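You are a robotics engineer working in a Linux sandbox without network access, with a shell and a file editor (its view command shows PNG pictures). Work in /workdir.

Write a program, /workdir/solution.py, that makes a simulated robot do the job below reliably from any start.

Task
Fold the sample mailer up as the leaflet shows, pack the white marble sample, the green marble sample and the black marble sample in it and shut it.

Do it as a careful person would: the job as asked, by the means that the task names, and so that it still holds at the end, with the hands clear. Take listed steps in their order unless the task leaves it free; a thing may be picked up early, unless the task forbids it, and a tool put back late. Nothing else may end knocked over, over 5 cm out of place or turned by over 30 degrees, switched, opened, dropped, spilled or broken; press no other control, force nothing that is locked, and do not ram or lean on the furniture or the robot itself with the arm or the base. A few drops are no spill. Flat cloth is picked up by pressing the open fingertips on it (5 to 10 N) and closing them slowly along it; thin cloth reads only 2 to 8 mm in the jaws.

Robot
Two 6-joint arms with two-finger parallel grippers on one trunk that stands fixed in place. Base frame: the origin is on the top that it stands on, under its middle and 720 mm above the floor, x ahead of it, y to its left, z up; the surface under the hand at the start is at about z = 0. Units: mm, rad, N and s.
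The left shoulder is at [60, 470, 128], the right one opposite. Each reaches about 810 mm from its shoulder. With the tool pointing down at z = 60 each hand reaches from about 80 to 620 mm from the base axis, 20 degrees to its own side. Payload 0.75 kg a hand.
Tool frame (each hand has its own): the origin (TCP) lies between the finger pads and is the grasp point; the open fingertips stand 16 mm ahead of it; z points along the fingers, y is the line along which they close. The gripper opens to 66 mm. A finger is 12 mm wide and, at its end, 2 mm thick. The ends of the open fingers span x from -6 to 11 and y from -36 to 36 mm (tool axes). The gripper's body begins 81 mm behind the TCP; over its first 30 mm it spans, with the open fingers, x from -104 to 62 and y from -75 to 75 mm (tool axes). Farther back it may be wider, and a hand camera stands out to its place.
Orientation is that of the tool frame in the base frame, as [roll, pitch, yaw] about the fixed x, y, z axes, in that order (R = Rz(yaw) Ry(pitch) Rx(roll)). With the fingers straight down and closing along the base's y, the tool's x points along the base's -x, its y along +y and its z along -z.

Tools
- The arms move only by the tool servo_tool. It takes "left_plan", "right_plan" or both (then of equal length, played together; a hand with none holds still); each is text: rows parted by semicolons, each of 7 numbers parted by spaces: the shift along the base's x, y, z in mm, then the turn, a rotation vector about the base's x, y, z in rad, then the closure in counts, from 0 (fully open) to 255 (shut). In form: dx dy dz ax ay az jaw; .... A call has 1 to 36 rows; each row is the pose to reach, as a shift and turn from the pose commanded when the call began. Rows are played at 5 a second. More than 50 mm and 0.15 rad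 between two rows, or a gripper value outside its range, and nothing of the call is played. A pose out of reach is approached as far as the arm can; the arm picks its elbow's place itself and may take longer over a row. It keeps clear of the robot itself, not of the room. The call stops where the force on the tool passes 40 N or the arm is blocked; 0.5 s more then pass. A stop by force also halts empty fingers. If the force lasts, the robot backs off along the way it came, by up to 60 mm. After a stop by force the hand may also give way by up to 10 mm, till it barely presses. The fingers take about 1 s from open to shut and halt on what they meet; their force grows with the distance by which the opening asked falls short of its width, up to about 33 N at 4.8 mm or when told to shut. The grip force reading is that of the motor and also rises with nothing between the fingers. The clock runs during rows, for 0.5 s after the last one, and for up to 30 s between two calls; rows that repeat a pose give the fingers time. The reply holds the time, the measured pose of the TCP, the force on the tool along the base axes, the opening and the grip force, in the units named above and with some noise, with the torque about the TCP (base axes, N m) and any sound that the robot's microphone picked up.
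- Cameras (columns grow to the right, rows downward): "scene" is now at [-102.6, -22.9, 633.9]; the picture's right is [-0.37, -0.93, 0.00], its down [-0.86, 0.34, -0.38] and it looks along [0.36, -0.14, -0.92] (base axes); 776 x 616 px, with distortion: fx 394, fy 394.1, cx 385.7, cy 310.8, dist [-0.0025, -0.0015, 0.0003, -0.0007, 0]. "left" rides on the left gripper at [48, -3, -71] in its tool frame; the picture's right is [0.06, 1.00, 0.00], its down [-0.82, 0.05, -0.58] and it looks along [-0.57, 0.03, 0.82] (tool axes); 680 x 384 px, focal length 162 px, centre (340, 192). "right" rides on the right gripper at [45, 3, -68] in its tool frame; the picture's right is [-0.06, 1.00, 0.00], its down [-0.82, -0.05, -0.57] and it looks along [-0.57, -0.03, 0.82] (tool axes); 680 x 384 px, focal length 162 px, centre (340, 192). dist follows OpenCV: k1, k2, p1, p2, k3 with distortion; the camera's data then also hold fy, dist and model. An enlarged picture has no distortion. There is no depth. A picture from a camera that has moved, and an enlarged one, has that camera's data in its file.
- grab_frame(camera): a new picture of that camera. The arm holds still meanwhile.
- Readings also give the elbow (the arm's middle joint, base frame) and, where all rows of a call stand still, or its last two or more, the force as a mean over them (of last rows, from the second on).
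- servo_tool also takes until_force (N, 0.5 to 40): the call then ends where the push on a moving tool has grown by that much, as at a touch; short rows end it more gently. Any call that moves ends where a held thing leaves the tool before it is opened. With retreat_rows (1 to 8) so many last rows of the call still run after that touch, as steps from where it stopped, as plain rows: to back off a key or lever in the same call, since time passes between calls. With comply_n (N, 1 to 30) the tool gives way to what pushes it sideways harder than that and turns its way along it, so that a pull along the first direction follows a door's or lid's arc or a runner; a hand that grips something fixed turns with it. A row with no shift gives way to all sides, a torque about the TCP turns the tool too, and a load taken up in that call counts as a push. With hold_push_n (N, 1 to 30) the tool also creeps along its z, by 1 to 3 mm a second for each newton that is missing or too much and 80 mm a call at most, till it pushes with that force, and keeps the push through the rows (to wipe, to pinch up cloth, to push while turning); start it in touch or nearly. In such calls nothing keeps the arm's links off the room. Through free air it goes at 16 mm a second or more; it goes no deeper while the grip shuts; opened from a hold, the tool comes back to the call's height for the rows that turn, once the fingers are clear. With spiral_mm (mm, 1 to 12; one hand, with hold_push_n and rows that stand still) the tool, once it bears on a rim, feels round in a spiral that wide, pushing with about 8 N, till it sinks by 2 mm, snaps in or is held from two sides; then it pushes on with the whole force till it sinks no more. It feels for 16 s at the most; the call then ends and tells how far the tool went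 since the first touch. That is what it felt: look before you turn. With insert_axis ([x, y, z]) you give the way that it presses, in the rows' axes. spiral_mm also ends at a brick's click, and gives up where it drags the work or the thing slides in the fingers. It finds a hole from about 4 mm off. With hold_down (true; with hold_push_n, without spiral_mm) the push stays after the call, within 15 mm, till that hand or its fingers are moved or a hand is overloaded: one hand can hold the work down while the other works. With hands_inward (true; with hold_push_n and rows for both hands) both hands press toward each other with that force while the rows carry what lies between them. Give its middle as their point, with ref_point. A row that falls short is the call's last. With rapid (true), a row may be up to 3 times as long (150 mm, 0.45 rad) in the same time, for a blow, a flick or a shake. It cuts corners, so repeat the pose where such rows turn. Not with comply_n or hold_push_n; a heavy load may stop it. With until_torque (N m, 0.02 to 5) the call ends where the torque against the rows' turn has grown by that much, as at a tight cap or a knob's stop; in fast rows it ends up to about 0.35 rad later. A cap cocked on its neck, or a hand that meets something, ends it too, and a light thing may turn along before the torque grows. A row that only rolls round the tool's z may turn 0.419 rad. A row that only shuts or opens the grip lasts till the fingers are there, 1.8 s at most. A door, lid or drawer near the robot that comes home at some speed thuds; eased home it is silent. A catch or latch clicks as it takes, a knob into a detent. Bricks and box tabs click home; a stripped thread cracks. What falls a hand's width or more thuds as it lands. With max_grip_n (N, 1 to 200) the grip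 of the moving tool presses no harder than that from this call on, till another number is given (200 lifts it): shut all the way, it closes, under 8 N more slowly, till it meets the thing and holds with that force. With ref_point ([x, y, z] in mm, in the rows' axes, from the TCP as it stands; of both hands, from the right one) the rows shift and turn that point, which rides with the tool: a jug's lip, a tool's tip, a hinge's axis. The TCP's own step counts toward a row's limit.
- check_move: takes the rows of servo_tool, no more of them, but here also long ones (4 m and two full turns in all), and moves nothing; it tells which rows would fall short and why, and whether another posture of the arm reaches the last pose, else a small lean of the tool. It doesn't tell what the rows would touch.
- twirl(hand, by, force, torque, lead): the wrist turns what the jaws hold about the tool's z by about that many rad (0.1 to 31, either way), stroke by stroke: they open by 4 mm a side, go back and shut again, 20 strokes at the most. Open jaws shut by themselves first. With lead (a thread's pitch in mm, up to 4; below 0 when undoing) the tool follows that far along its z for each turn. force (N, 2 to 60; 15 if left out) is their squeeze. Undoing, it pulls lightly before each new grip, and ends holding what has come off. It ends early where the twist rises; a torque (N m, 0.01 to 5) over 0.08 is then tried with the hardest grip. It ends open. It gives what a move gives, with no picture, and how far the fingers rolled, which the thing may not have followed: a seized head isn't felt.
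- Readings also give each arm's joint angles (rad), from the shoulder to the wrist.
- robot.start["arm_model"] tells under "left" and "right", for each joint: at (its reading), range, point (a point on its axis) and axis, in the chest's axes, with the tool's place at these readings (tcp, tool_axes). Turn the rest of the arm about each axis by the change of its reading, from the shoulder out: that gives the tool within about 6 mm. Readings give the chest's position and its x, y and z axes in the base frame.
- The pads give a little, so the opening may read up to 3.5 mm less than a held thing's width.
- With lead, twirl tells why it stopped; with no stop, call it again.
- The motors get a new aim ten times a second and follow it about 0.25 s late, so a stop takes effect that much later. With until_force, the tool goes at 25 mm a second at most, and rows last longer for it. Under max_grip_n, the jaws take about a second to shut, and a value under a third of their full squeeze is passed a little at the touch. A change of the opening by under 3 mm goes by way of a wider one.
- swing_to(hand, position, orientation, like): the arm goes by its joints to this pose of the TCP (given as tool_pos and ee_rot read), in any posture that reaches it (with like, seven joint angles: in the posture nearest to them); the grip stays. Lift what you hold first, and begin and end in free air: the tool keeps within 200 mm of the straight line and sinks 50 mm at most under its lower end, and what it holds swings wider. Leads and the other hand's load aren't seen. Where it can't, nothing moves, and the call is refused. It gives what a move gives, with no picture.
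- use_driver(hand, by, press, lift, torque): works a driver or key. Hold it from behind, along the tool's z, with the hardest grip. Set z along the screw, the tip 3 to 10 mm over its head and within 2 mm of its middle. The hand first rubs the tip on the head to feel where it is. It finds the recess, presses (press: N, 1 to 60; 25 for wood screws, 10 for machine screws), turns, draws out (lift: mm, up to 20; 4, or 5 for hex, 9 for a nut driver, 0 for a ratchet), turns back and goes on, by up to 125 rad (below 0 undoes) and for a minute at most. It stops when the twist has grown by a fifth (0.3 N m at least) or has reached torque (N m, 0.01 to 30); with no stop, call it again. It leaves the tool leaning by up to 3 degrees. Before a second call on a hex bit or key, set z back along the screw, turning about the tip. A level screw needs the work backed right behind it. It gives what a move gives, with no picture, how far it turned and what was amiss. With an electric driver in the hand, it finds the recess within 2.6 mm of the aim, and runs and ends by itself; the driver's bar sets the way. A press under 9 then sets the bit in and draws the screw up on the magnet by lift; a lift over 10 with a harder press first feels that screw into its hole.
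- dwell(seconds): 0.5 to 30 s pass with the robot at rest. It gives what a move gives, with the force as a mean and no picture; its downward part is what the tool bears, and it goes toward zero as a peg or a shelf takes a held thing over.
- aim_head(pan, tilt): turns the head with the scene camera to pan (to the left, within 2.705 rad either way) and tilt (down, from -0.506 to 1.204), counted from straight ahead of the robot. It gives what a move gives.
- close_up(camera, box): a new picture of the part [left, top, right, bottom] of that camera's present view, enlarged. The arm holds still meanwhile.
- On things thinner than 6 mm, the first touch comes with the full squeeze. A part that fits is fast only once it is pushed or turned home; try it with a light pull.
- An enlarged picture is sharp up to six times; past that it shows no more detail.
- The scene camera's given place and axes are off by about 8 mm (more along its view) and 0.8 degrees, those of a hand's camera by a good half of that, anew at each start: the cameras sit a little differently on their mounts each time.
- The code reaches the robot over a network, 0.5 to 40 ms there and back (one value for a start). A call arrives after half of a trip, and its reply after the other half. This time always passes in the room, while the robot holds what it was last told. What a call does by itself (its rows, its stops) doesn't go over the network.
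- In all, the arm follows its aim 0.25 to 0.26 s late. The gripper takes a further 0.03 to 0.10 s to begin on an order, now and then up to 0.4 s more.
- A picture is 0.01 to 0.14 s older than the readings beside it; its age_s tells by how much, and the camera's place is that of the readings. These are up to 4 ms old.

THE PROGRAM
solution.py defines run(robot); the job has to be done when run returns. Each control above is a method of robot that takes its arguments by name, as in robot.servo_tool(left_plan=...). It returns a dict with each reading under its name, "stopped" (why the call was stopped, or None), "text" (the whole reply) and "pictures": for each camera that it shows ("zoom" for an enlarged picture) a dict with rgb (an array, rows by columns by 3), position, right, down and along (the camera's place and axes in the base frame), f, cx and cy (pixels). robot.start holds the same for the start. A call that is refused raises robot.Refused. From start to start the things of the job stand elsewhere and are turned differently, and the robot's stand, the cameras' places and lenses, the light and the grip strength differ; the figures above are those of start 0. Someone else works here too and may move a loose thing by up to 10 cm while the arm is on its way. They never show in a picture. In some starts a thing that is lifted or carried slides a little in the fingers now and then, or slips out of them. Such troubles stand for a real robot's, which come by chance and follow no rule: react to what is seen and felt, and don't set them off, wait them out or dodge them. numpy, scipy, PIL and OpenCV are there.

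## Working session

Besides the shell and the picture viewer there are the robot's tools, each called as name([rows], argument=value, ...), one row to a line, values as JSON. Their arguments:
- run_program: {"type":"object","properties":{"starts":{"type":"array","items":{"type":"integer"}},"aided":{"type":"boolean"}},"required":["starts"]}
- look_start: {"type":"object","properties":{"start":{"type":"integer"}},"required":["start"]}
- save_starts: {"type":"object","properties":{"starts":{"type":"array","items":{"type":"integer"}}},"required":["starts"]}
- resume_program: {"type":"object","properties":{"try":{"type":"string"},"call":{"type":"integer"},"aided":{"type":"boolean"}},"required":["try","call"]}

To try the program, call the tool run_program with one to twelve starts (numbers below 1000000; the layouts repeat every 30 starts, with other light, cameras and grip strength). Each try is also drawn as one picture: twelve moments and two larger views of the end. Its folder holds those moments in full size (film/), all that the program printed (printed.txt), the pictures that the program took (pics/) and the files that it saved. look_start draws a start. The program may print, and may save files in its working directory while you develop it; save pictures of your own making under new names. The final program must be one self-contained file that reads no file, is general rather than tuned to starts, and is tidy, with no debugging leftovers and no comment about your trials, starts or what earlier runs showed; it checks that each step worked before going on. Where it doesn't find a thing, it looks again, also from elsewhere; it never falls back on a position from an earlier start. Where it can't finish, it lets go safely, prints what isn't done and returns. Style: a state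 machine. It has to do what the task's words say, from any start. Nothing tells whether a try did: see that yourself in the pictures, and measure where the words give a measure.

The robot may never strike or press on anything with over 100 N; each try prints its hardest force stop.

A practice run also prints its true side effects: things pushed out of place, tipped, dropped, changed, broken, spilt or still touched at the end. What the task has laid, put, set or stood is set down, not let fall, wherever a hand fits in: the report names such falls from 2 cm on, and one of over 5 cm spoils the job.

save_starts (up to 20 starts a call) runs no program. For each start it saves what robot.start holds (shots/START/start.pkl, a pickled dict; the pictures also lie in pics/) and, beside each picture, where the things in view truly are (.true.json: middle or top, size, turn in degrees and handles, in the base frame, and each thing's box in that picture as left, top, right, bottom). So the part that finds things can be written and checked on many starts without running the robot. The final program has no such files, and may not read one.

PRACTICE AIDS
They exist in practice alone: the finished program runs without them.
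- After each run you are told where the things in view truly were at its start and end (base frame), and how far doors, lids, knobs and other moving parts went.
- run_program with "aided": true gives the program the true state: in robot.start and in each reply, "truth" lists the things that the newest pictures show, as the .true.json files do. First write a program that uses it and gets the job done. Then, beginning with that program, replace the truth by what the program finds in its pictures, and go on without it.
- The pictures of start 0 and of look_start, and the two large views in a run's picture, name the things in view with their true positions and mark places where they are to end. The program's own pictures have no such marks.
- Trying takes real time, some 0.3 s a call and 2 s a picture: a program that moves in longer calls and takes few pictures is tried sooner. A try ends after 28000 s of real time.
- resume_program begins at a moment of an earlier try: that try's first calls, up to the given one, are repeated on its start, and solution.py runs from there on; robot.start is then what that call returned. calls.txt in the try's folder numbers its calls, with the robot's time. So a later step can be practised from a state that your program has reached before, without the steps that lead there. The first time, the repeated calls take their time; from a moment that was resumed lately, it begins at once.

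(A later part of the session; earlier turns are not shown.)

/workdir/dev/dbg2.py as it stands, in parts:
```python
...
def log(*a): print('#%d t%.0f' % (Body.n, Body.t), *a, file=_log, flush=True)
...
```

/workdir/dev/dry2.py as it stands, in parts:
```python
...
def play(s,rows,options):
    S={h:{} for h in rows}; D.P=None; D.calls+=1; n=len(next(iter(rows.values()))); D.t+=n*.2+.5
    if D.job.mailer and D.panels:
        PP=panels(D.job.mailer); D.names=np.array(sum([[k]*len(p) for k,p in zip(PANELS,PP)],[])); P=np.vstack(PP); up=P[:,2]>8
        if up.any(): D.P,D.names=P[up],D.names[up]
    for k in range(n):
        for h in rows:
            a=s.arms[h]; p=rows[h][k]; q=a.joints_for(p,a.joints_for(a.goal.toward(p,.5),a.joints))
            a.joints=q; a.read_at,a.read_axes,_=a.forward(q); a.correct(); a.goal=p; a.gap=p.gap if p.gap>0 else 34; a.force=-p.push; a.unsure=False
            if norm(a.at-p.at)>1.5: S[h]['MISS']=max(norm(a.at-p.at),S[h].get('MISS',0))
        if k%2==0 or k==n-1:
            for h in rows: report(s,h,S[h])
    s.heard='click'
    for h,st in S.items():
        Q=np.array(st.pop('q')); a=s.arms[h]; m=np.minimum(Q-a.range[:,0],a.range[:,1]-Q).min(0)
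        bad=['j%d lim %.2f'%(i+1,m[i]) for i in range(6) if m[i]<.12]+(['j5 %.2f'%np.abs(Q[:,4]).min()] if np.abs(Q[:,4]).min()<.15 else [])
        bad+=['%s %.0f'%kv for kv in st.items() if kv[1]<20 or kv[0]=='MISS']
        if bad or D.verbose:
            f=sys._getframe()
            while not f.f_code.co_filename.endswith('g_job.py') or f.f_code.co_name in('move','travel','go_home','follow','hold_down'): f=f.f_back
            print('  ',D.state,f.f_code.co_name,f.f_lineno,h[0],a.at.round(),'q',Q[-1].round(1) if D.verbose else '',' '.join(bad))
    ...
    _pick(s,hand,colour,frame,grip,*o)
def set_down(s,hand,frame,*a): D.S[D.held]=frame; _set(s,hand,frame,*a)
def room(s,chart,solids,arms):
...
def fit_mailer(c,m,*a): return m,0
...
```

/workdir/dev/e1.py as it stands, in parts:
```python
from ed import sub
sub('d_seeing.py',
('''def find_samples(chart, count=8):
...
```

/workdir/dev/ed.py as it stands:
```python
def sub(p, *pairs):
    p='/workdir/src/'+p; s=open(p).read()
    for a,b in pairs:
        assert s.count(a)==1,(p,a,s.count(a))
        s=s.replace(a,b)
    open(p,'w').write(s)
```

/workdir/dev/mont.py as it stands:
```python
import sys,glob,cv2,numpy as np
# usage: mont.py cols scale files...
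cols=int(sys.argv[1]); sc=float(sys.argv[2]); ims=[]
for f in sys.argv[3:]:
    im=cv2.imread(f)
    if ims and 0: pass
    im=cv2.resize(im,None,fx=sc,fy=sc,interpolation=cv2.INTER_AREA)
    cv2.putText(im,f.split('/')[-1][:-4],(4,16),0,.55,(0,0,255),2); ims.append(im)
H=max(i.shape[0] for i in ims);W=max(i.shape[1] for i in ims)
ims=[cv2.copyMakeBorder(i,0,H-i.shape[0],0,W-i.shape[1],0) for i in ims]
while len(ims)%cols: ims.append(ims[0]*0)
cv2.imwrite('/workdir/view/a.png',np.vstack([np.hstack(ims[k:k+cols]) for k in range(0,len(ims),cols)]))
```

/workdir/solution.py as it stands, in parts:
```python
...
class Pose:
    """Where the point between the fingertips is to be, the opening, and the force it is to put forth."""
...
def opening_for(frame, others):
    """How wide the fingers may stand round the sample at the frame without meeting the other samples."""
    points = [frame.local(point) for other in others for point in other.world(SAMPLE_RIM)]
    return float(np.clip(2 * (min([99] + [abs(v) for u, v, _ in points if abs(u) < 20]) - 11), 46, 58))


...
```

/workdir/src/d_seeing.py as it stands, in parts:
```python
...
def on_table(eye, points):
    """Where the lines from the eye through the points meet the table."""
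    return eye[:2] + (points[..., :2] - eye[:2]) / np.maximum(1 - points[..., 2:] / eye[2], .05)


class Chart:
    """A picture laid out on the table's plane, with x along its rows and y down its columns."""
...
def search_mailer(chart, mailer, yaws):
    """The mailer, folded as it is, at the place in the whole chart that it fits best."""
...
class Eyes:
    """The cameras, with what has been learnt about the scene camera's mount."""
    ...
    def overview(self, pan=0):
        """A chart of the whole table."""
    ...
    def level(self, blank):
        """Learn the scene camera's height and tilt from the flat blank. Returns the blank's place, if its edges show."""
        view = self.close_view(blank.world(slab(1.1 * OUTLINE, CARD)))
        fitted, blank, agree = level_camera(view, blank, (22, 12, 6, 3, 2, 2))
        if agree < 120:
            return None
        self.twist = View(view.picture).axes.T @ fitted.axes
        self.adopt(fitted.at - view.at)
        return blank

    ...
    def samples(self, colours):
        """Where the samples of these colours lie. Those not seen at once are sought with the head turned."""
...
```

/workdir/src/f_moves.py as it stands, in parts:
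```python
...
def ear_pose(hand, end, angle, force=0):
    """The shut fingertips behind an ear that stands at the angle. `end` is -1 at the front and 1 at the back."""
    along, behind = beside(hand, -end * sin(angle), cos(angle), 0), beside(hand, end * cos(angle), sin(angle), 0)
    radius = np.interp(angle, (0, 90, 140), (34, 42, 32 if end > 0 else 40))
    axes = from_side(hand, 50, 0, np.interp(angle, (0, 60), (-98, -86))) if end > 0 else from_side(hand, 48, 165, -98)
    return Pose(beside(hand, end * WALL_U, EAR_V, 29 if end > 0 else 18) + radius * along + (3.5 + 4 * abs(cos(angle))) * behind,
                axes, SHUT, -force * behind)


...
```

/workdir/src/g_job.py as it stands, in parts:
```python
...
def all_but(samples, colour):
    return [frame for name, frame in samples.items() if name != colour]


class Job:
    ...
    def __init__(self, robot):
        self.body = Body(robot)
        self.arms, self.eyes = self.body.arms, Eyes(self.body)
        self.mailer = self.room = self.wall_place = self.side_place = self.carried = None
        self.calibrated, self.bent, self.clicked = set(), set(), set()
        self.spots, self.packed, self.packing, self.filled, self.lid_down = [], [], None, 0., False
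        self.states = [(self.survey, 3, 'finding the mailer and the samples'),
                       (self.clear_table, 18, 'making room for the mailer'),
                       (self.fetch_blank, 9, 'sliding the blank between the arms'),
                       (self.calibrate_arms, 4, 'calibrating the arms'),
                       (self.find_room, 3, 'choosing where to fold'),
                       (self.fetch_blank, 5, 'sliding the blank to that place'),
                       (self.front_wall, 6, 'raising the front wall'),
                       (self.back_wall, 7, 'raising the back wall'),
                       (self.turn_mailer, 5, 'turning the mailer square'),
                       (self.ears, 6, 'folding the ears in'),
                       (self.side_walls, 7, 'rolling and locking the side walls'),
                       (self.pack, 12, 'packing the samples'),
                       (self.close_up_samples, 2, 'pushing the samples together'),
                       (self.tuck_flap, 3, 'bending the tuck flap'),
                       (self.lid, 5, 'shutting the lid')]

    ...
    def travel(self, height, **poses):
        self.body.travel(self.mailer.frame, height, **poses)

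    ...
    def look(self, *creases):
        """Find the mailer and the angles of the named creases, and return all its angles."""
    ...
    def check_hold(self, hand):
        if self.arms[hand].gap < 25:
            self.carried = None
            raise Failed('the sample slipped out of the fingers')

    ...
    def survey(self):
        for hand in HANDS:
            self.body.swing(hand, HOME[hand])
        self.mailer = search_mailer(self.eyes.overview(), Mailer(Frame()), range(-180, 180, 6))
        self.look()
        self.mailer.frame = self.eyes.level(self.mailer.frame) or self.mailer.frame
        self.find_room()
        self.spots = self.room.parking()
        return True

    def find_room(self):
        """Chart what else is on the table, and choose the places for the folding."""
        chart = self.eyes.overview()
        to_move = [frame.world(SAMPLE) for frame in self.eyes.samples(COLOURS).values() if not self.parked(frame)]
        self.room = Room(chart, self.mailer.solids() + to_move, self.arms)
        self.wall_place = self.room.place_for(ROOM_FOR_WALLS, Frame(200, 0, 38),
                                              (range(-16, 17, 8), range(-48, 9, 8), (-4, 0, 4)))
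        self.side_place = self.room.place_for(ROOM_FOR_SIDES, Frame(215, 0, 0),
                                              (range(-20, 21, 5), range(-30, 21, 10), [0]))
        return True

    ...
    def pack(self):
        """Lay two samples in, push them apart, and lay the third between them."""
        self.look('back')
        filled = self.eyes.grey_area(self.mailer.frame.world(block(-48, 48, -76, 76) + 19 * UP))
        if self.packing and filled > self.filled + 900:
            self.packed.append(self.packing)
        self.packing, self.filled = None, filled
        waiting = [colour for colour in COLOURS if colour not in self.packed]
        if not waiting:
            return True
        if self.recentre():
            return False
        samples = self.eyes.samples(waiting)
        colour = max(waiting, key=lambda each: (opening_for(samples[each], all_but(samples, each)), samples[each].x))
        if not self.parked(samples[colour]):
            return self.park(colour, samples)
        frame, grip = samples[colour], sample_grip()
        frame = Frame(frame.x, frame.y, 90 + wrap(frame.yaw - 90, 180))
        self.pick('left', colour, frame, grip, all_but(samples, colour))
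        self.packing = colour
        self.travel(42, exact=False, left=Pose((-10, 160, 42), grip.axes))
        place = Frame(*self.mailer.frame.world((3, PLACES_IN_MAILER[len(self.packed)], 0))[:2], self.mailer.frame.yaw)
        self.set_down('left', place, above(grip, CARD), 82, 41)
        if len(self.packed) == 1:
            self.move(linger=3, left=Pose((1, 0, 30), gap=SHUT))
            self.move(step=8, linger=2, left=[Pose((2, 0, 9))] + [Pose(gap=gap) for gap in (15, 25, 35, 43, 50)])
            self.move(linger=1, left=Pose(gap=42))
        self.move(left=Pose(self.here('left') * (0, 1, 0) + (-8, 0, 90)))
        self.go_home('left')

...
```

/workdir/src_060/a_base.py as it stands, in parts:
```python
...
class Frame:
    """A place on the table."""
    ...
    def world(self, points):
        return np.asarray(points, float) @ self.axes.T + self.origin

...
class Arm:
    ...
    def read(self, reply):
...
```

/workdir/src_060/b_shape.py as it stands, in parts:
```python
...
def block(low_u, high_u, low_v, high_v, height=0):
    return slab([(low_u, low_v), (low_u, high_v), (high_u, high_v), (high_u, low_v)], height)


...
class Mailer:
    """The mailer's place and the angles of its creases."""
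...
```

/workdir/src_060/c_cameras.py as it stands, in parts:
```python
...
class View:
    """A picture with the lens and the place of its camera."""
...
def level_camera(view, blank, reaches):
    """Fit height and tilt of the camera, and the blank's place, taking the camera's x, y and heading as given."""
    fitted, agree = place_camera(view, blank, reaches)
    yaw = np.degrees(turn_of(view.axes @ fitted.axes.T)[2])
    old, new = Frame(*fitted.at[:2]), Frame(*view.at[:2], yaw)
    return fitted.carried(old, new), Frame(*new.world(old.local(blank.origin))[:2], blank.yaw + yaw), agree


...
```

View /workdir/view/a.png

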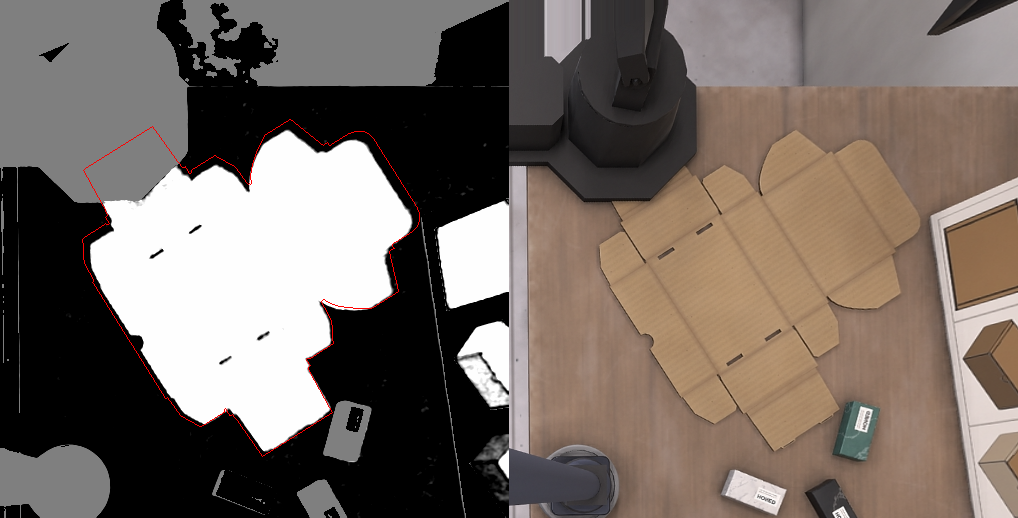

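```bash
cd /workdir; ls runs/065_start128/pics | grep png | sed -n '/^4[0-9][0-9]/,$p' | head -40 | xargs; grep -n "close_up\|grab" runs/065_start128/calls.txt | sed -n '/^4[6-9]\|^5[0-3]/p' | cut -c1-100 | head
```

```text
400_left.png 401_right.png 404_left.png 411_left.png 412_right.png 418_zoom.png 438_left.png 439_right.png 442_right.png 449_left.png 450_right.png 456_zoom.png 457_zoom.png 472_left.png 473_right.png 478_zoom.png 487_zoom.png 522_zoom.png 544_zoom.png 565_zoom.png 581_left.png 582_right.png 609_zoom.png 610_zoom.png 611_zoom.png 612_zoom.png 614_left.png 616_left.png 638_zoom.png 639_zoom.png 640_zoom.png 642_left.png 644_left.png 668_zoom.png 669_zoom.png 670_zoom.png 672_left.png 674_left.png 705_zoom.png 706_zoom.png
473:473 802.9 s close_up
494:494 836.8 s close_up
514:514 870.0 s close_up
530:530 899.1 s grab_frame
531:531 899.1 s grab_frame
```

```bash
cd /workdir; python3 dev/mont.py 2 1 runs/065_start128/pics/487_zoom.png runs/065_start128/pics/544_zoom.png
```

```text
(no output)
```

View /workdir/view/a.png

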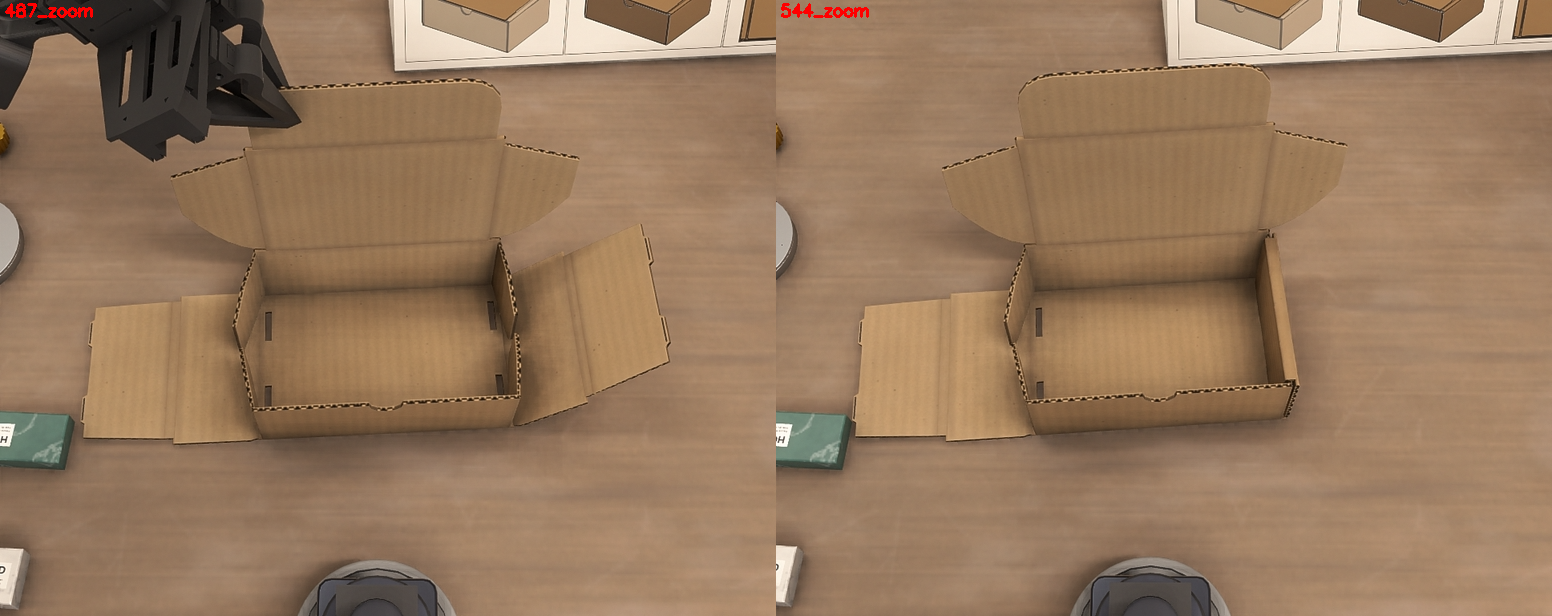

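```bash
cd /workdir; grep "samples\|true (" runs/065_start128/log.txt | grep -A1 samples | sed -n '/^#5[0-9][0-9]/,$p' | head -8 | cut -c1-200; cd runs/065_start128/pics; for f in *.true.json; do python3 - "$f" <<'E'
import json,sys
T=json.load(open(sys.argv[1])); T=T if isinstance(T,list) else T['things']
print(sys.argv[1][:9],[t['centre'][:2] for t in T if t['name']=='marble sample'])
E
done 2>/dev/null | tail -40; ls *zoom.png | xargs; grep STATE ../log.txt | cut -d' ' -f1,4 | xargs
```

```text
#560 t952   samples green 0.95 (135.9 211.5 87.4) black 0.94 (-8.5 267.4 86.9) white 0.91 (54.4 266.6 86.7) white 0.59 (536.8 -27.8 1.8) white 0.56 (578.2 -26.2 0.8)
#560 t952      true (46.0 263.0 -93.0) (128.0 208.0 88.0) (-16.0 264.0 -93.0)
#562 t960   samples green 0.96 (136.1 209.3 87.0) white 0.87 (52.9 265.7 86.5) black 0.82 (207.1 157.4 110.9) black 0.82 (58.3 160.9 65.3)
#562 t960      true (46.0 263.0 -93.0) (128.0 208.0 88.0) (-16.0 264.0 -93.0)
#564 t961   samples green 0.92 (136.0 209.3 87.5) white 0.85 (53.0 264.9 86.0) black 0.77 (202.0 166.6 110.3) black 0.76 (61.5 171.5 64.4)
#564 t961      true (46.0 263.0 -93.0) (128.0 208.0 88.0) (-16.0 264.0 -93.0)
--
#587 t987   samples black 0.94 (-8.4 267.9 87.4) green 0.94 (110.3 267.3 90.9) white 0.92 (54.4 266.6 86.9) white 0.57 (536.1 -28.0 2.7) white 0.56 (508.7 -168.5 92.1)
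005_zoom.png 006_zoom.png 008_zoom.png 009_zoom.png 014_zoom.png 015_zoom.png 039_zoom.png 066_zoom.png 094_zoom.png 120_zoom.png 121_zoom.png 140_zoom.png 162_zoom.png 163_zoom.png 164_zoom.png 209_zoom.png 210_zoom.png 225_zoom.png 226_zoom.png 250_zoom.png 269_zoom.png 270_zoom.png 319_zoom.png 340_zoom.png 341_zoom.png 360_zoom.png 375_zoom.png 376_zoom.png 418_zoom.png 456_zoom.png 457_zoom.png 478_zoom.png 487_zoom.png 522_zoom.png 544_zoom.png 565_zoom.png 609_zoom.png 610_zoom.png 611_zoom.png 612_zoom.png 638_zoom.png 639_zoom.png 640_zoom.png 668_zoom.png 669_zoom.png 670_zoom.png 705_zoom.png 706_zoom.png 707_zoom.png 735_zoom.png 736_zoom.png 737_zoom.png 753_zoom.png 771_zoom.png 772_zoom.png 808_zoom.png 818_zoom.png
#0 survey #8 clear_table #13 clear_table #32 clear_table #54 clear_table #77 clear_table #99 clear_table #100 fetch_blank #117 fetch_blank #136 fetch_blank #137 calibrate_arms #177 find_room #179 fetch_blank #193 fetch_blank #194 front_wall #216 front_wall #233 front_wall #234 back_wall #280 back_wall #299 back_wall #300 turn_mailer #318 turn_mailer #333 turn_mailer #334 ears #373 ears #409 ears #410 side_walls #430 side_walls #472 side_walls #493 side_walls #513 side_walls #556 side_walls #557 pack #584 pack #613 pack #649 pack #679 pack #681 close_up_samples #696 tuck_flap #714 tuck_flap #715 lid #759 lid
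```

```bash
cd /workdir; P=runs/065_start128/pics; python3 dev/mont.py 4 .5 $P/226_zoom.png $P/270_zoom.png $P/319_zoom.png $P/341_zoom.png $P/376_zoom.png $P/418_zoom.png $P/456_zoom.png $P/478_zoom.png
```

```text
(no output)
```

View /workdir/view/a.png

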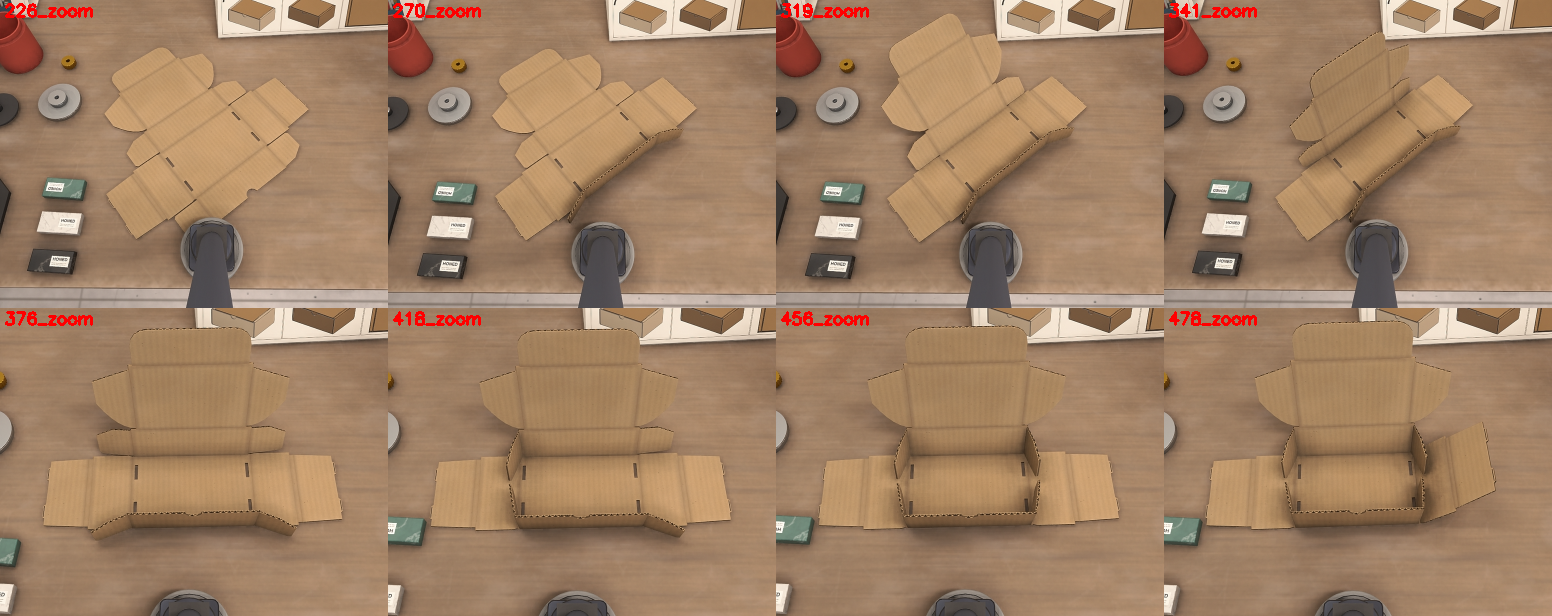

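```bash
cd /workdir; awk -F'[# ]' '$2>=340 && $2<=366' runs/065_start128/trace.txt | grep "| l" | cut -c1-160; cd dev; sed -i 's/if kv\[1\]<20 or/if kv[1]<(40 if kv[0]=="T:sample" and "-s" in sys.argv else 20) or/' dry2.py; python3 dry2.py -s to=side_walls 8 | grep -v clear_table | cut -c1-120; for d in ../runs/065*; do grep -A1 " samples" $d/log.txt | grep "true" | awk -F'[# ]' '$2>170' | sed -n '1p;2p' | cut -c1-110 | xargs; done
```

```text
#349 t552 bend_ear:1571<ears:1558 | l [-99.2 154.4  74.3] e[-0.4  1.4 -2.1] F[0. 3. 0.] g0.2
#350 t553 bend_ear:1571<ears:1558 | l [-103.6  146.    18. ] e[-0.9  1.7 -1. ] F[ 1. -1.  2.] g0.2
#351 t554 bend_ear:1571<ears:1558 | l [-103.6  146.    18. ] e[-2.   1.5 -1.6] F[ 1.  1. -1.] g0.2
#352 t554 bend_ear:1571<ears:1558 | l [-103.6  146.    18. ] e[-0.8  2.2 -1.6] F[-0.  1. -3.] g0.2
#353 t555 bend_ear:1571<ears:1558 | l [-103.6  146.    18. ] e[ 0.3 -0.  -0.5] F[ 1.  1. -2.] g0.2
#354 t556 bend_ear:1572<ears:1558 | l [-103.6  111.    18. ] e[ 0.2  2.9 -2.3] F[-2.  6. 10.] g0.2
#355 t561 bend_ear:1575<ears:1558 | l [-26.7  57.6  18. ] e[-1.1  2.7 -3.4] F[-0.  3.  1.] g0.2
#359 t570 bend_ear:1577<ears:1558 | l [-25.3 154.4  48. ] e[-0.7  0.6 -2.4] F[ 1. -2. -1.] g0.2
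#360 t571 ears:1561 | l [  0. 160. 190.] e[-1.3  0.3 -2.3] F[-1.  0. -2.] g0.2
#362 t578 bend_ear:1571<ears:1558 | l [ 94.8 149.5  29. ] e[ 0.9 -0.  -1.7] F[ 0. -1.  1.] g0.2
#363 t578 bend_ear:1571<ears:1558 | l [ 94.8 149.5  29. ] e[ 1.7  0.4 -2.9] F[ 3. -1. -1.] g0.2
#364 t579 bend_ear:1571<ears:1558 | l [ 94.8 149.5  29. ] e[-0.5  0.6 -0.3] F[ 2. -1. -1.] g0.2
#365 t580 bend_ear:1572<ears:1558 | l [ 94.8 114.5  29. ] e[ 0.6  2.2 -3.3] F[-2.  2.  0.] g0.2
#366 t584 bend_ear:1575<ears:1558 | l [31.  64.7 29. ] e[-2.6  0.2 -2.3] F[-2.  2.  1.] g0.2
start 8
   side_walls lock_side 532 r [210. -60.  21.] q  hand 17
   side_walls lock_side 535 r [210. -65.  20.] q  hand 19
   side_walls lock_side 532 l [210. 100.  21.] q  hand 17
   side_walls lock_side 535 l [210. 105.  20.] q  hand 19
#182 t269 true (-3.0 276.0 87.0) (70.0 270.0 87.0) (129.0 268.0 87.0) #522 t871 true (-3.0 276.0 87.0) (70.0 270.0 87.0) (124.0 264.0 85.0)
#258 t370 true (68.0 273.0 90.0) (126.0 270.0 -90.0) (8.0 270.0 -90.0) #564 t931 true (68.0 273.0 90.0) (126.0 270.0 -90.0) (8.0 270.0 -90.0)
#200 t302 true (122.0 263.0 -93.0) (6.0 265.0 87.0) (67.0 255.0 87.0) #586 t964 true (122.0 263.0 -93.0) (6.0 265.0 87.0) (67.0 255.0 87.0)
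#196 t278 true (56.0 267.0 91.0) (115.0 266.0 -89.0) (-5.0 266.0 -89.0) #541 t898 true (56.0 267.0 91.0) (115.0 266.0 -89.0) (-5.0 266.0 -89.0)
#231 t356 true (123.0 269.0 -94.0) (62.0 269.0 85.0) (2.0 267.0 86.0) #550 t945 true (123.0 269.0 -94.0) (62.0 269.0 85.0) (2.0 267.0 86.0)
#179 t276 true (46.0 263.0 -93.0) (108.0 268.0 86.0) (-16.0 264.0 -93.0) #560 t952 true (46.0 263.0 -93.0) (128.0 208.0 88.0) (-16.0 264.0 -93.0)
#216 t320 true (60.0 276.0 -90.0) (0.0 274.0 -90.0) (121.0 274.0 90.0) #594 t976 true (60.0 276.0 -90.0) (0.0 274.0 -90.0) (121.0 274.0 90.0)
#197 t280 true (3.0 279.0 -88.0) (124.0 276.0 -89.0) (63.0 274.0 -88.0) #508 t852 true (3.0 279.0 -88.0) (124.0 276.0 -89.0) (63.0 274.0 -88.0)
#221 t309 true (70.0 271.0 -93.0) (131.0 264.0 -92.0) (10.0 270.0 -93.0) #574 t911 true (70.0 271.0 -93.0) (129.0 262.0 -93.0) (10.0 270.0 -93.0)
#190 t272 true (65.0 264.0 86.0) (127.0 261.0 -94.0) (3.0 263.0 -94.0) #522 t861 true (65.0 264.0 86.0) (128.0 254.0 -94.0) (3.0 263.0 -94.0)

#190 t280 true (118.0 259.0 -83.0) (57.0 259.0 -84.0) (-2.0 261.0 97.0) #557 t912 true (117.0 259.0 -84.0) (57.0 259.0 -84.0) (-2.0 261.0 97.0)
```

```bash
cd /workdir/dev; sed -i 's/def set_down(s,hand,frame,\*a): D.S\[D.held\]=frame; _set(s,hand,frame,\*a)/def set_down(s,hand,frame,*a): D.S[D.held]=frame; _set(s,hand,frame,*a); D.held=None if D.state!="pack" else D.held/' dry2.py; echo lean48; python3 dry2.py -s -p to=side_walls 8 | grep -v clear_table | cut -c1-120; sed -i 's/from_side(hand, 48, 165, -98)/from_side(hand, 41, 165, -98)/' ../src/f_moves.py; echo lean41; python3 dry2.py -s -p to=ears 8 11 | grep -v clear_table | cut -c1-120
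```

```text
lean48
start 8
   back_wall bend_back_wall 364 l [287.  68.  45.] q  body:tuck 14
   back_wall bend_back_wall 365 l [215.  11.  28.] q  body:tuck 14 body:lid 14
   back_wall bend_back_wall 367 l [318.  92.  50.] q  body:lid 14 body:tuck 14
   turn_mailer slide 137 l [153. 184.  18.] q  T:sample 40
   ears bend_ear 410 l [121. 166.  18.] q  T:sample 19
   ears bend_ear 411 l [121. 131.  18.] q  T:sample 19
   ears bend_ear 414 l [198.  78.  18.] q  T:sample 20
   ears bend_ear 414 l [256.  85.  29.] q  body:left wing 18
   ears bend_ear 416 l [250. 174.  59.] q  body:left wing 19
   ears bend_ear 414 r [256. -45.  29.] q  body:right wing 18
   ears bend_ear 416 r [ 250. -134.   59.] q  body:right wing 19
   side_walls lock_side 532 r [210. -60.  21.] q  hand 17
   side_walls lock_side 535 r [210. -65.  20.] q  hand 19
   side_walls lock_side 532 l [210. 100.  21.] q  hand 17
   side_walls lock_side 535 l [210. 105.  20.] q  hand 19
lean41
start 8
   back_wall bend_back_wall 364 l [287.  68.  45.] q  body:tuck 14
   back_wall bend_back_wall 365 l [215.  11.  28.] q  body:tuck 14 body:lid 14
   back_wall bend_back_wall 367 l [318.  92.  50.] q  body:lid 14 body:tuck 14
   turn_mailer slide 137 l [153. 184.  18.] q  T:sample 40
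   ears bend_ear 410 l [121. 166.  70.] q  j6 lim 0.09
   ears bend_ear 410 l [121. 166.  18.] q  T:sample 32
   ears bend_ear 411 l [121. 131.  18.] q  T:sample 35
   ears bend_ear 414 l [198.  78.  18.] q  T:sample 35
   ears bend_ear 414 l [256.  85.  29.] q  body:left wing 18
   ears bend_ear 416 l [250. 174.  59.] q  body:left wing 19
   ears bend_ear 410 r [ 121. -126.   70.] q  j6 lim 0.05
   ears bend_ear 414 r [256. -45.  29.] q  body:right wing 18
   ears bend_ear 416 r [ 250. -134.   59.] q  body:right wing 19
start 11
   back_wall bend_back_wall 364 l [287.  68.  45.] q  body:tuck 14
   back_wall bend_back_wall 365 l [215.  11.  28.] q  body:tuck 14 body:lid 14
   back_wall bend_back_wall 367 l [318.  92.  50.] q  body:lid 14 body:tuck 14
   ears bend_ear 410 l [131. 166.  18.] q  T:sample 32
   ears bend_ear 411 l [131. 131.  18.] q  T:sample 35
   ears bend_ear 414 l [208.  78.  18.] q  T:sample 35
   ears bend_ear 414 l [266.  85.  29.] q  body:left wing 18
   ears bend_ear 416 l [260. 174.  59.] q  body:left wing 19
   ears bend_ear 410 r [ 131. -126.   70.] q  j6 lim 0.09
   ears bend_ear 410 r [ 330. -129.   29.] q  leaflet 3
   ears bend_ear 411 r [330. -94.  29.] q  leaflet 2
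   ears bend_ear 414 r [266. -45.  29.] q  leaflet 11 body:right wing 18
   ears bend_ear 416 r [ 260. -134.   59.] q  body:right wing 19
```

```bash
cd /workdir/dev; sed -i 's/from_side(hand, 41, 165, -98)/from_side(hand, 41, 160, -98)/' ../src/f_moves.py; python3 dry2.py -s -p to=ears 8 2 | grep "ears" | cut -c1-120; cat > /tmp/e.py <<'E'
from ed import sub
sub('g_job.py',("""        self.mailer = search_mailer(self.eyes.overview(), Mailer(Frame()), range(-180, 180, 6))
        self.look()
        self.mailer.frame = self.eyes.level(self.mailer.frame) or self.mailer.frame
""","""        chart = self.eyes.overview()
        self.mailer = fit_mailer(chart, search_mailer(chart, Mailer(Frame()), range(-180, 180, 6)), {})[0]
        self.mailer.frame = self.eyes.level(self.mailer.frame) or self.mailer.frame
        self.look()
"""))
E
PYTHONPATH=. python3 /tmp/e.py; cat > t137.py <<'E'
import glob,json,sys
for f in sorted(glob.glob('/workdir/src/[a-g]_*.py')): exec(compile(open(f).read(),f,'exec'))
np.set_printoptions(precision=1,suppress=True)
def pic(p):
    d=json.load(open(p+'.json')); d['rgb']=cv2.imread(p+'.png')[:,:,::-1].copy(); return d
for R in sorted(glob.glob('/workdir/runs/06[035]*/pics/')):
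    try: v=View(pic(R+'004_scene')); z=View(pic(R+'005_zoom'))
    except Exception as e: print(R,'none'); continue
    ch=Chart(v,*Eyes.TABLE,4); m=fit_mailer(ch,search_mailer(ch,Mailer(Frame()),range(-180,180,6)),{})[0]
    f,b,agree=level_camera(z,m.frame,(22,12,6,3,2,2))
    P=np.vstack([b.world(block(-150,290,-235,235))]); fl=on_table(f.at,P)
    c=Chart(f,fl.min(0)-10,fl.max(0)+10,1.25,ch.wood); print(R[14:26],agree,(f.at-z.at)[2].round(),round(fit_mailer(c,Mailer(b),{},4)[1]),end=' | ')
E
python3 t137.py
```

```text
   ears bend_ear 410 l [121. 166.  18.] q  T:sample 32
   ears bend_ear 411 l [121. 131.  18.] q  T:sample 34
   ears bend_ear 414 l [198.  78.  18.] q  T:sample 34
   ears bend_ear 414 l [256.  85.  29.] q  body:left wing 18
   ears bend_ear 416 l [250. 174.  59.] q  body:left wing 19
   ears bend_ear 414 r [256. -45.  29.] q  body:right wing 18
   ears bend_ear 416 r [ 250. -134.   59.] q  body:right wing 19
   ears bend_ear 410 l [131. 166.  18.] q  T:sample 32
   ears bend_ear 411 l [131. 131.  18.] q  T:sample 34
   ears bend_ear 414 l [208.  78.  18.] q  T:sample 37
   ears bend_ear 414 l [266.  85.  29.] q  body:left wing 18
   ears bend_ear 416 l [260. 174.  59.] q  body:left wing 19
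   ears bend_ear 414 r [266. -45.  29.] q  body:right wing 18
   ears bend_ear 416 r [ 260. -134.   59.] q  body:right wing 19
060_start108 213 -1.0 59 | 060_start109 131 -14.0 78 | /workdir/runs/060_start114/pics/ none
060_start115 259 3.0 62 | /workdir/runs/060_start116/pics/ none
/workdir/runs/060_start118/pics/ none
060_start90/ 239 -1.0 72 | 060_start91/ 238 5.0 77 | 060_start92/ 177 2.0 72 | 060_start93/ 218 -1.0 67 | 060_start94/ 167 -0.0 62 | 060_start95/ 154 35.0 73 | 063_start100 244 9.0 69 | 063_start101 205 -1.0 58 | 063_start102 175 0.0 56 | 063_start107 198 -17.0 55 | 063_start119 242 -3.0 41 | 063_start93/ 226 -0.0 61 | 063_start94/ 169 -0.0 61 | 063_start95/ 151 35.0 69 | 063_start96/ 266 10.0 62 | 063_start97/ 247 14.0 64 | 063_start98/ 155 1.0 73 | 063_start99/ 205 5.0 62 | 065_start120 241 -4.0 69 | 065_start121 181 15.0 88 | 065_start122 239 -2.0 61 | /workdir/runs/065_start123/pics/ none
065_start124 211 0.0 75 | 065_start128 199 -6.0 69 | 065_start131 225 5.0 64 | 065_start133 227 -7.0 58 | 065_start134 172 3.0 0 | /workdir/runs/065_start135/pics/ none
065_start136 185 28.0 66 | 065_start137 236 -6.0 58 | 
```

```bash
cd /workdir; sed -n 1462p runs/065_start122/solution.py; awk -F'[# ]' '$2>=222 && $2<=234' runs/065_start122/trace.txt | cut -c1-200 | sed 's/front_wall://'; awk -F'[# ]' '$2>=211 && $2<=218' runs/065_start123/trace.txt | cut -c1-200| sed 's/front_wall://'; echo;  grep "front_wall:146[12]" runs/065_start120/trace.txt | cut -c1-200 | sed 's/front_wall://' | tail -8
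```

```text
            lever.pry_up(-FRONT_U - WALL_U, 10, 44, 78)
#222 t330 hold_down:1283<1458 | l [ -0.  -50.    4.5] e[-0.5 -0.5 -0.4] F[-3. -9. 22.] g0.0
#223 t336 1462 | r [-99.8 -55.   42.9] e[-0.3  1.5  0.8] F[-1.  0.  1.] g66.1
#224 t337 1462 | r [-99.8 -55.   42.9] e[-0.4  2.  -0.9] F[ 2.  2. -2.] g66.1
#225 t337 1462 | r [-99.8 -55.   42.9] e[-0.2 -0.2  0.2] F[ 1.  2. -2.] g66.1
#226 t338 1462 | r [-99.8 -55.   30.9] e[ 0.4 -0.2  0.9] F[0. 1. 2.] g66.1
#227 t339 1462 | r [-99.8 -55.   28.4] e[ 0.5 -0.4  0.4] F[-2. -1.  4.] g66.0
#228 t340 1462 | r [-99.8 -55.   25.9] e[ 0.2 -0.3  2.7] F[-7. -3. 12.] g65.2
#229 t342 1462 | l [ -0.  -50.    4.5] e[-0.5 -0.2 -0.2] F[ 4. -2. 22.] g0.0 | r [-96.3 -55.   28.6] e[ 1.1 -0.5 -0. ] F[-10.  -2.   3.] g66.1
#230 t345 1462 | l [ -0.  -50.    4.5] e[-0.4 -0.1 -0.2] F[ 5.  1. 21.] g0.0 | r [-87.5 -55.   59.4] e[ 7.3 -7.   1.4] F[-0. -0. -2.] g66.1
#231 t347 1462 | l [ -0.  -50.    4.5] e[-0.1  0.1 -0.3] F[-2. -2. 20.] g0.0 | r [-106.3  -55.    29.8] e[ 0.6 -0.1  0.3] F[-0.  1.  2.] g66.1
#232 t349 1462 | l [ -0.  -50.    4.5] e[-0.2 -0.  -0.4] F[-2. -2. 26.] g0.0 | r [-89.3 -55.   30.4] e[-5.8  1.6 -2.1] F[-13.  -7.   8.] g65.7
#233 t350 1462 | l [ -0.  -50.    4.1] e[-0.2  0.   0.2] F[-2. -0. 23.] g0.0
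#234 t353 1462 | l [  9.1 -50.8   6. ] e[0. 0. 0.] F[ 0. -1.  0.] g0.0 | r [-71.7 -50.6  62.5] e[0. 0. 0.] F[0. 1. 2.] g66.4
#211 t300 1462 | r [-99.8 -55.   28.4] e[0.1 1.5 0.1] F[-2. -1.  4.] g65.5
#212 t301 1462 | r [-99.8 -55.   25.9] e[0.1 1.8 2.6] F[-7. -4. 13.] g64.9
#213 t302 1462 | l [  0.  -50.    5.1] e[ 1.7  3.  -0.4] F[ 8.  5. 24.] g0.2 | r [-96.3 -55.   28.5] e[2.  2.  0.2] F[-13.  -3.   6.] g65.8
#214 t305 1462 | l [  0.  -50.    5.1] e[ 1.6  2.9 -0.5] F[ 9.  9. 26.] g0.2 | r [-87.5 -55.   59.3] e[ 9.3 -6.7 -0.7] F[-0.  0. -2.] g65.8
#215 t308 1462 | l [  0.  -50.    5.1] e[ 1.5  2.8 -0.5] F[ 4.  8. 25.] g0.2 | r [-106.3  -55.    29.6] e[-0.2  0.5 -1.2] F[-2. -0.  5.] g65.4
#216 t310 1462 | l [  0.  -50.    5.1] e[ 1.5  2.8 -0.5] F[ 4.  7. 25.] g0.2 | r [-89.3 -55.   30.2] e[-5.5  5.1 -1.8] F[-9. -3.  8.] g65.5
#217 t311 1462 | l [  0.  -50.    4.6] e[1.5 2.8 0. ] F[ 4.  9. 24.] g0.2
#218 t313 1462 | l [  2.  -50.6   7.9] e[0. 0. 0.] F[-2. -1.  0.] g0.2 | r [-89.  -49.5  43.2] e[0. 0. 0.] F[0. 0. 1.] g66.0

#195 t289 1462 | r [-99.8 -55.   28.4] e[0.9 0.9 0. ] F[-2. -1.  6.] g65.1
#196 t290 1462 | r [-99.8 -55.   25.9] e[0.7 1.  2.3] F[-5. -2. 10.] g64.6
#197 t292 1462 | l [ -0.  -50.    5.3] e[ 0.7  1.2 -0.3] F[ 4. -6. 11.] g0.0 | r [-96.3 -55.   28.1] e[1.7 0.7 0.2] F[-11.  -3.   6.] g66.0
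#198 t294 1462 | l [ -0.  -50.    5.3] e[ 0.7  1.2 -0.5] F[ 6.  1. 21.] g0.0 | r [-87.5 -55.   59. ] e[ 1.1  0.3 -1.7] F[-8.  1. -2.] g66.1
#199 t297 1462 | l [ -0.  -50.    5.3] e[ 0.8  1.3 -0.7] F[ 1.  1. 22.] g0.0 | r [-106.3  -55.    29.3] e[ 0.6 -0.7 -1.2] F[-0.  1.  1.] g65.4
#200 t299 1462 | l [ -0.  -50.    5.3] e[ 0.7  1.2 -0.7] F[ 3.  4. 26.] g0.0 | r [-89.3 -55.   29.9] e[0.1 0.8 0.1] F[-2. -1.  1.] g65.4
#201 t300 1462 | l [ -0.  -50.    4.6] e[0.7 1.2 0. ] F[ 3.  6. 20.] g0.0
#202 t303 1462 | l [ -0.  -50.    4.6] e[0.8 1.1 0. ] F[ 3.  4. 20.] g0.0 | r [-47.3 -55.   71.2] e[-3.4  1.1 -2.6] F[-6. -2.  1.] g65.9
```

```bash
cd /workdir; python3 - <<'E'
import glob,re
for d in sorted(glob.glob('runs/06[035]*')):
    L=open(d+'/trace.txt').read().split('\n'); F={int(l.split()[0][1:]) for l in open(d+'/log.txt') if 'FAILED' in l}
    out=[]
    for i,l in enumerate(L):
        m=re.search(r'\| r \[ *-89.3 +-55\. +[\d.]+ *\] e\[ *([-\d.]+).*F\[ *([-\d.]+)',l) if 'front_wall' in l else re.search(r'\| l \[ *249.8 +30\. +[\d.]+ *\] e\[ *([-\d.]+).*?F\[ *([-\d.]+)',l) if 'lift_back' in l else None
        if m:
            n=int(l.split()[0][1:]); out.append('%s%s/%s%s'%('f' if 'front_wall' in l else 't',m[1],m[2],'!' if F&set(range(n,n+5)) else ''))
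    print(d[-3:],*out,end=' | ')
E
```

```text
108 f-4.4/-9. f-0.4/-1. t2.3/3. | 109 f-0.8/-1. t1.2/4. | 114 f0.3/-1. t1.4/2. | 115 f-0.2/-1. t1.5/3. | 116 f-0.3/-1. t0.4/3. | 118 f-1.2/-2. t1.9/2. | t90 f-0.8/-2. t0.1/3. | t91 f-5./-8. t-0.3/3. | t92 f-1.6/-3. t0.3/2. | t93 f-4.4/-4. f-4.7/-3.! f0.1/-1. f-0.6/-1. f-0.6/-1. f-0.1/-1. f-0.2/-1. | t94 f-3.3/-2. t-0.3/3. | t95 | 100 f-1.7/-2. t0.6/2. | 101 f0.3/-1. t0.6/4. | 102 f-1.8/-3. t1.6/2. | 107 f-5.4/-11.! f-1./-2. t1.6/2. | 119 f-1.4/-2. t0.5/2. | t93 f-4.8/-8.! f0.3/-0. t0.2/3. | t94 f-5.3/-10. t3.3/3. | t95 f0.2/-1. t2.1/3. | t96 f-1./-2. t-0.3/2. | t97 f0./-2. t0.1/3. | t98 f-0.5/-1. t2.8/3. | t99 f0.2/-1. t2.1/3. | 120 f0.1/-2. t0.9/3. | 121 f0.1/-2. t1.6/2. | 122 f-5.8/-13.! f-1.2/-2. t1.7/3. | 123 f-5.5/-9.! f0.2/-1. t1.1/3. | 124 f-1./-1. t0.1/3. | 128 f-1./-2. t2./2. | 131 f-9.5/-11. f-3.2/-4. t3./3. | 133 f-0.8/-2. t2.2/2. | 134 f-4.5/-2. t-0.5/3. | 135 f-4.2/-10. t2.9/2. | 136 | 137 f-5.2/-10. f-5.6/-13. t0.9/3. | 
```

```bash
cd /workdir/dev; cat > /tmp/e.py <<'E'
from ed import sub
sub('g_job.py',("""        samples = self.eyes.samples(waiting)
        colour = max(waiting, key=lambda each: (opening_for(samples[each], all_but(samples, each)), samples[each].x))
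""","""        samples, colour = self.eyes.samples(waiting), waiting[0]
"""),
("""        self.packing = colour
        self.travel(42""","""        self.packing = colour
        self.body.travel(frame, 42, exact=False, left=Pose((-80, 0, 42), grip.axes))
        self.check_hold('left')
        self.travel(42"""),
("(self.front_wall, 6,","(self.front_wall, 9,"))
sub('d_seeing.py',("if agree < 120:","if agree < 100:"))
E
PYTHONPATH=. python3 /tmp/e.py; python3 dry2.py -s -p to=pack 0 1 2 4 19 25 | grep "pack\|start\|NOT" | grep -v "pick 1" | cut -c1-120; cd ..; ./mk; awk 'length>120{print FILENAME":"FNR": "length}' src/*.py; python3 -m pyflakes solution.py 2>&1 | head; wc solution.py
```

```text
start 0
start 1
start 2
start 4
start 19
start 25
src/d_seeing.py:65: 121
src/d_seeing.py:197: 121
src/e_room.py:86: 123
src/f_moves.py:80: 129
src/g_job.py:155: 121
src/g_job.py:375: 121
src/g_job.py:519: 127
src/g_job.py:524: 122
src/g_job.py:585: 124
src/g_job.py:665: 123
src/g_job.py:682: 124
src/g_job.py:702: 124
python3.13: No module named pyflakes
 1895 10941 94145 solution.py
```

```bash
cd /workdir; sed -n 70,140p src/b_shape.py
```

```text
    for hand, side in SIDE.items():
        for name, parent, crease, outline in (
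                ('front ear', 'front', EAR_V, mirror_u(EAR)), ('back ear', 'back', EAR_V, EAR),
                ('wing', 'lid', WING_V, WING),
                ('outer', 'base', WALL_V, [(58, WALL_V), (58, TOP_V), (-58, TOP_V), (-58, WALL_V)]),
                ('top', hand + ' outer', TOP_V, [(54, TOP_V), (54, INNER_V), (-54, INNER_V), (-54, TOP_V)]),
                ('inner', hand + ' top', INNER_V, INNER[:2] + mirror_u(INNER[:2]))):
            panels[hand + ' ' + name] = parent, (0, side * crease), (0, side), [(u, side * v) for u, v in outline]
    return panels


def slab(outline, height):
    return np.array([(u, v, z) for u, v in outline for z in (0, height)], float)


def block(low_u, high_u, low_v, high_v, height=0):
    return slab([(low_u, low_v), (low_u, high_v), (high_u, high_v), (high_u, low_v)], height)


PANELS = panel_table()
SLABS = {name: slab(panel[3], CARD) for name, panel in PANELS.items()}
SAMPLE = block(-35, 35, -17.5, 17.5, 16)
SAMPLE_RIM = slab(rim(SAMPLE[::2, :2], 4)[0], 0)[::2]


class Mailer:
    """The mailer's place and the angles of its creases."""

    def __init__(self, frame, angles=None):
        self.frame, self.angles = frame, dict(angles or dict.fromkeys(list(PANELS)[1:], 0.))

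    def solids(self):
        """The corners of each panel in the table's frame."""
        placed = {'base': (self.frame.axes, self.frame.origin)}
        for name, angle in self.angles.items():
            parent, crease, way, _ = PANELS[name]
            axes, offset = placed[parent]
            step, pivot = turn(np.radians(angle) * vec(way[1], -way[0], 0)), vec(*crease, CARD / 2)
            placed[name] = axes @ step, axes @ (pivot - step @ pivot) + offset
        return [SLABS[name] @ axes.T + offset for name, (axes, offset) in placed.items()]

    def changed(self, names, step):
        """The mailer moved by the step's first three values, with the named creases turned by the others."""
        turned = {name: self.angles[name] + change for name, change in zip(names, step[3:])}
        return Mailer(self.frame.moved(step[:3]), {**self.angles, **turned})
```

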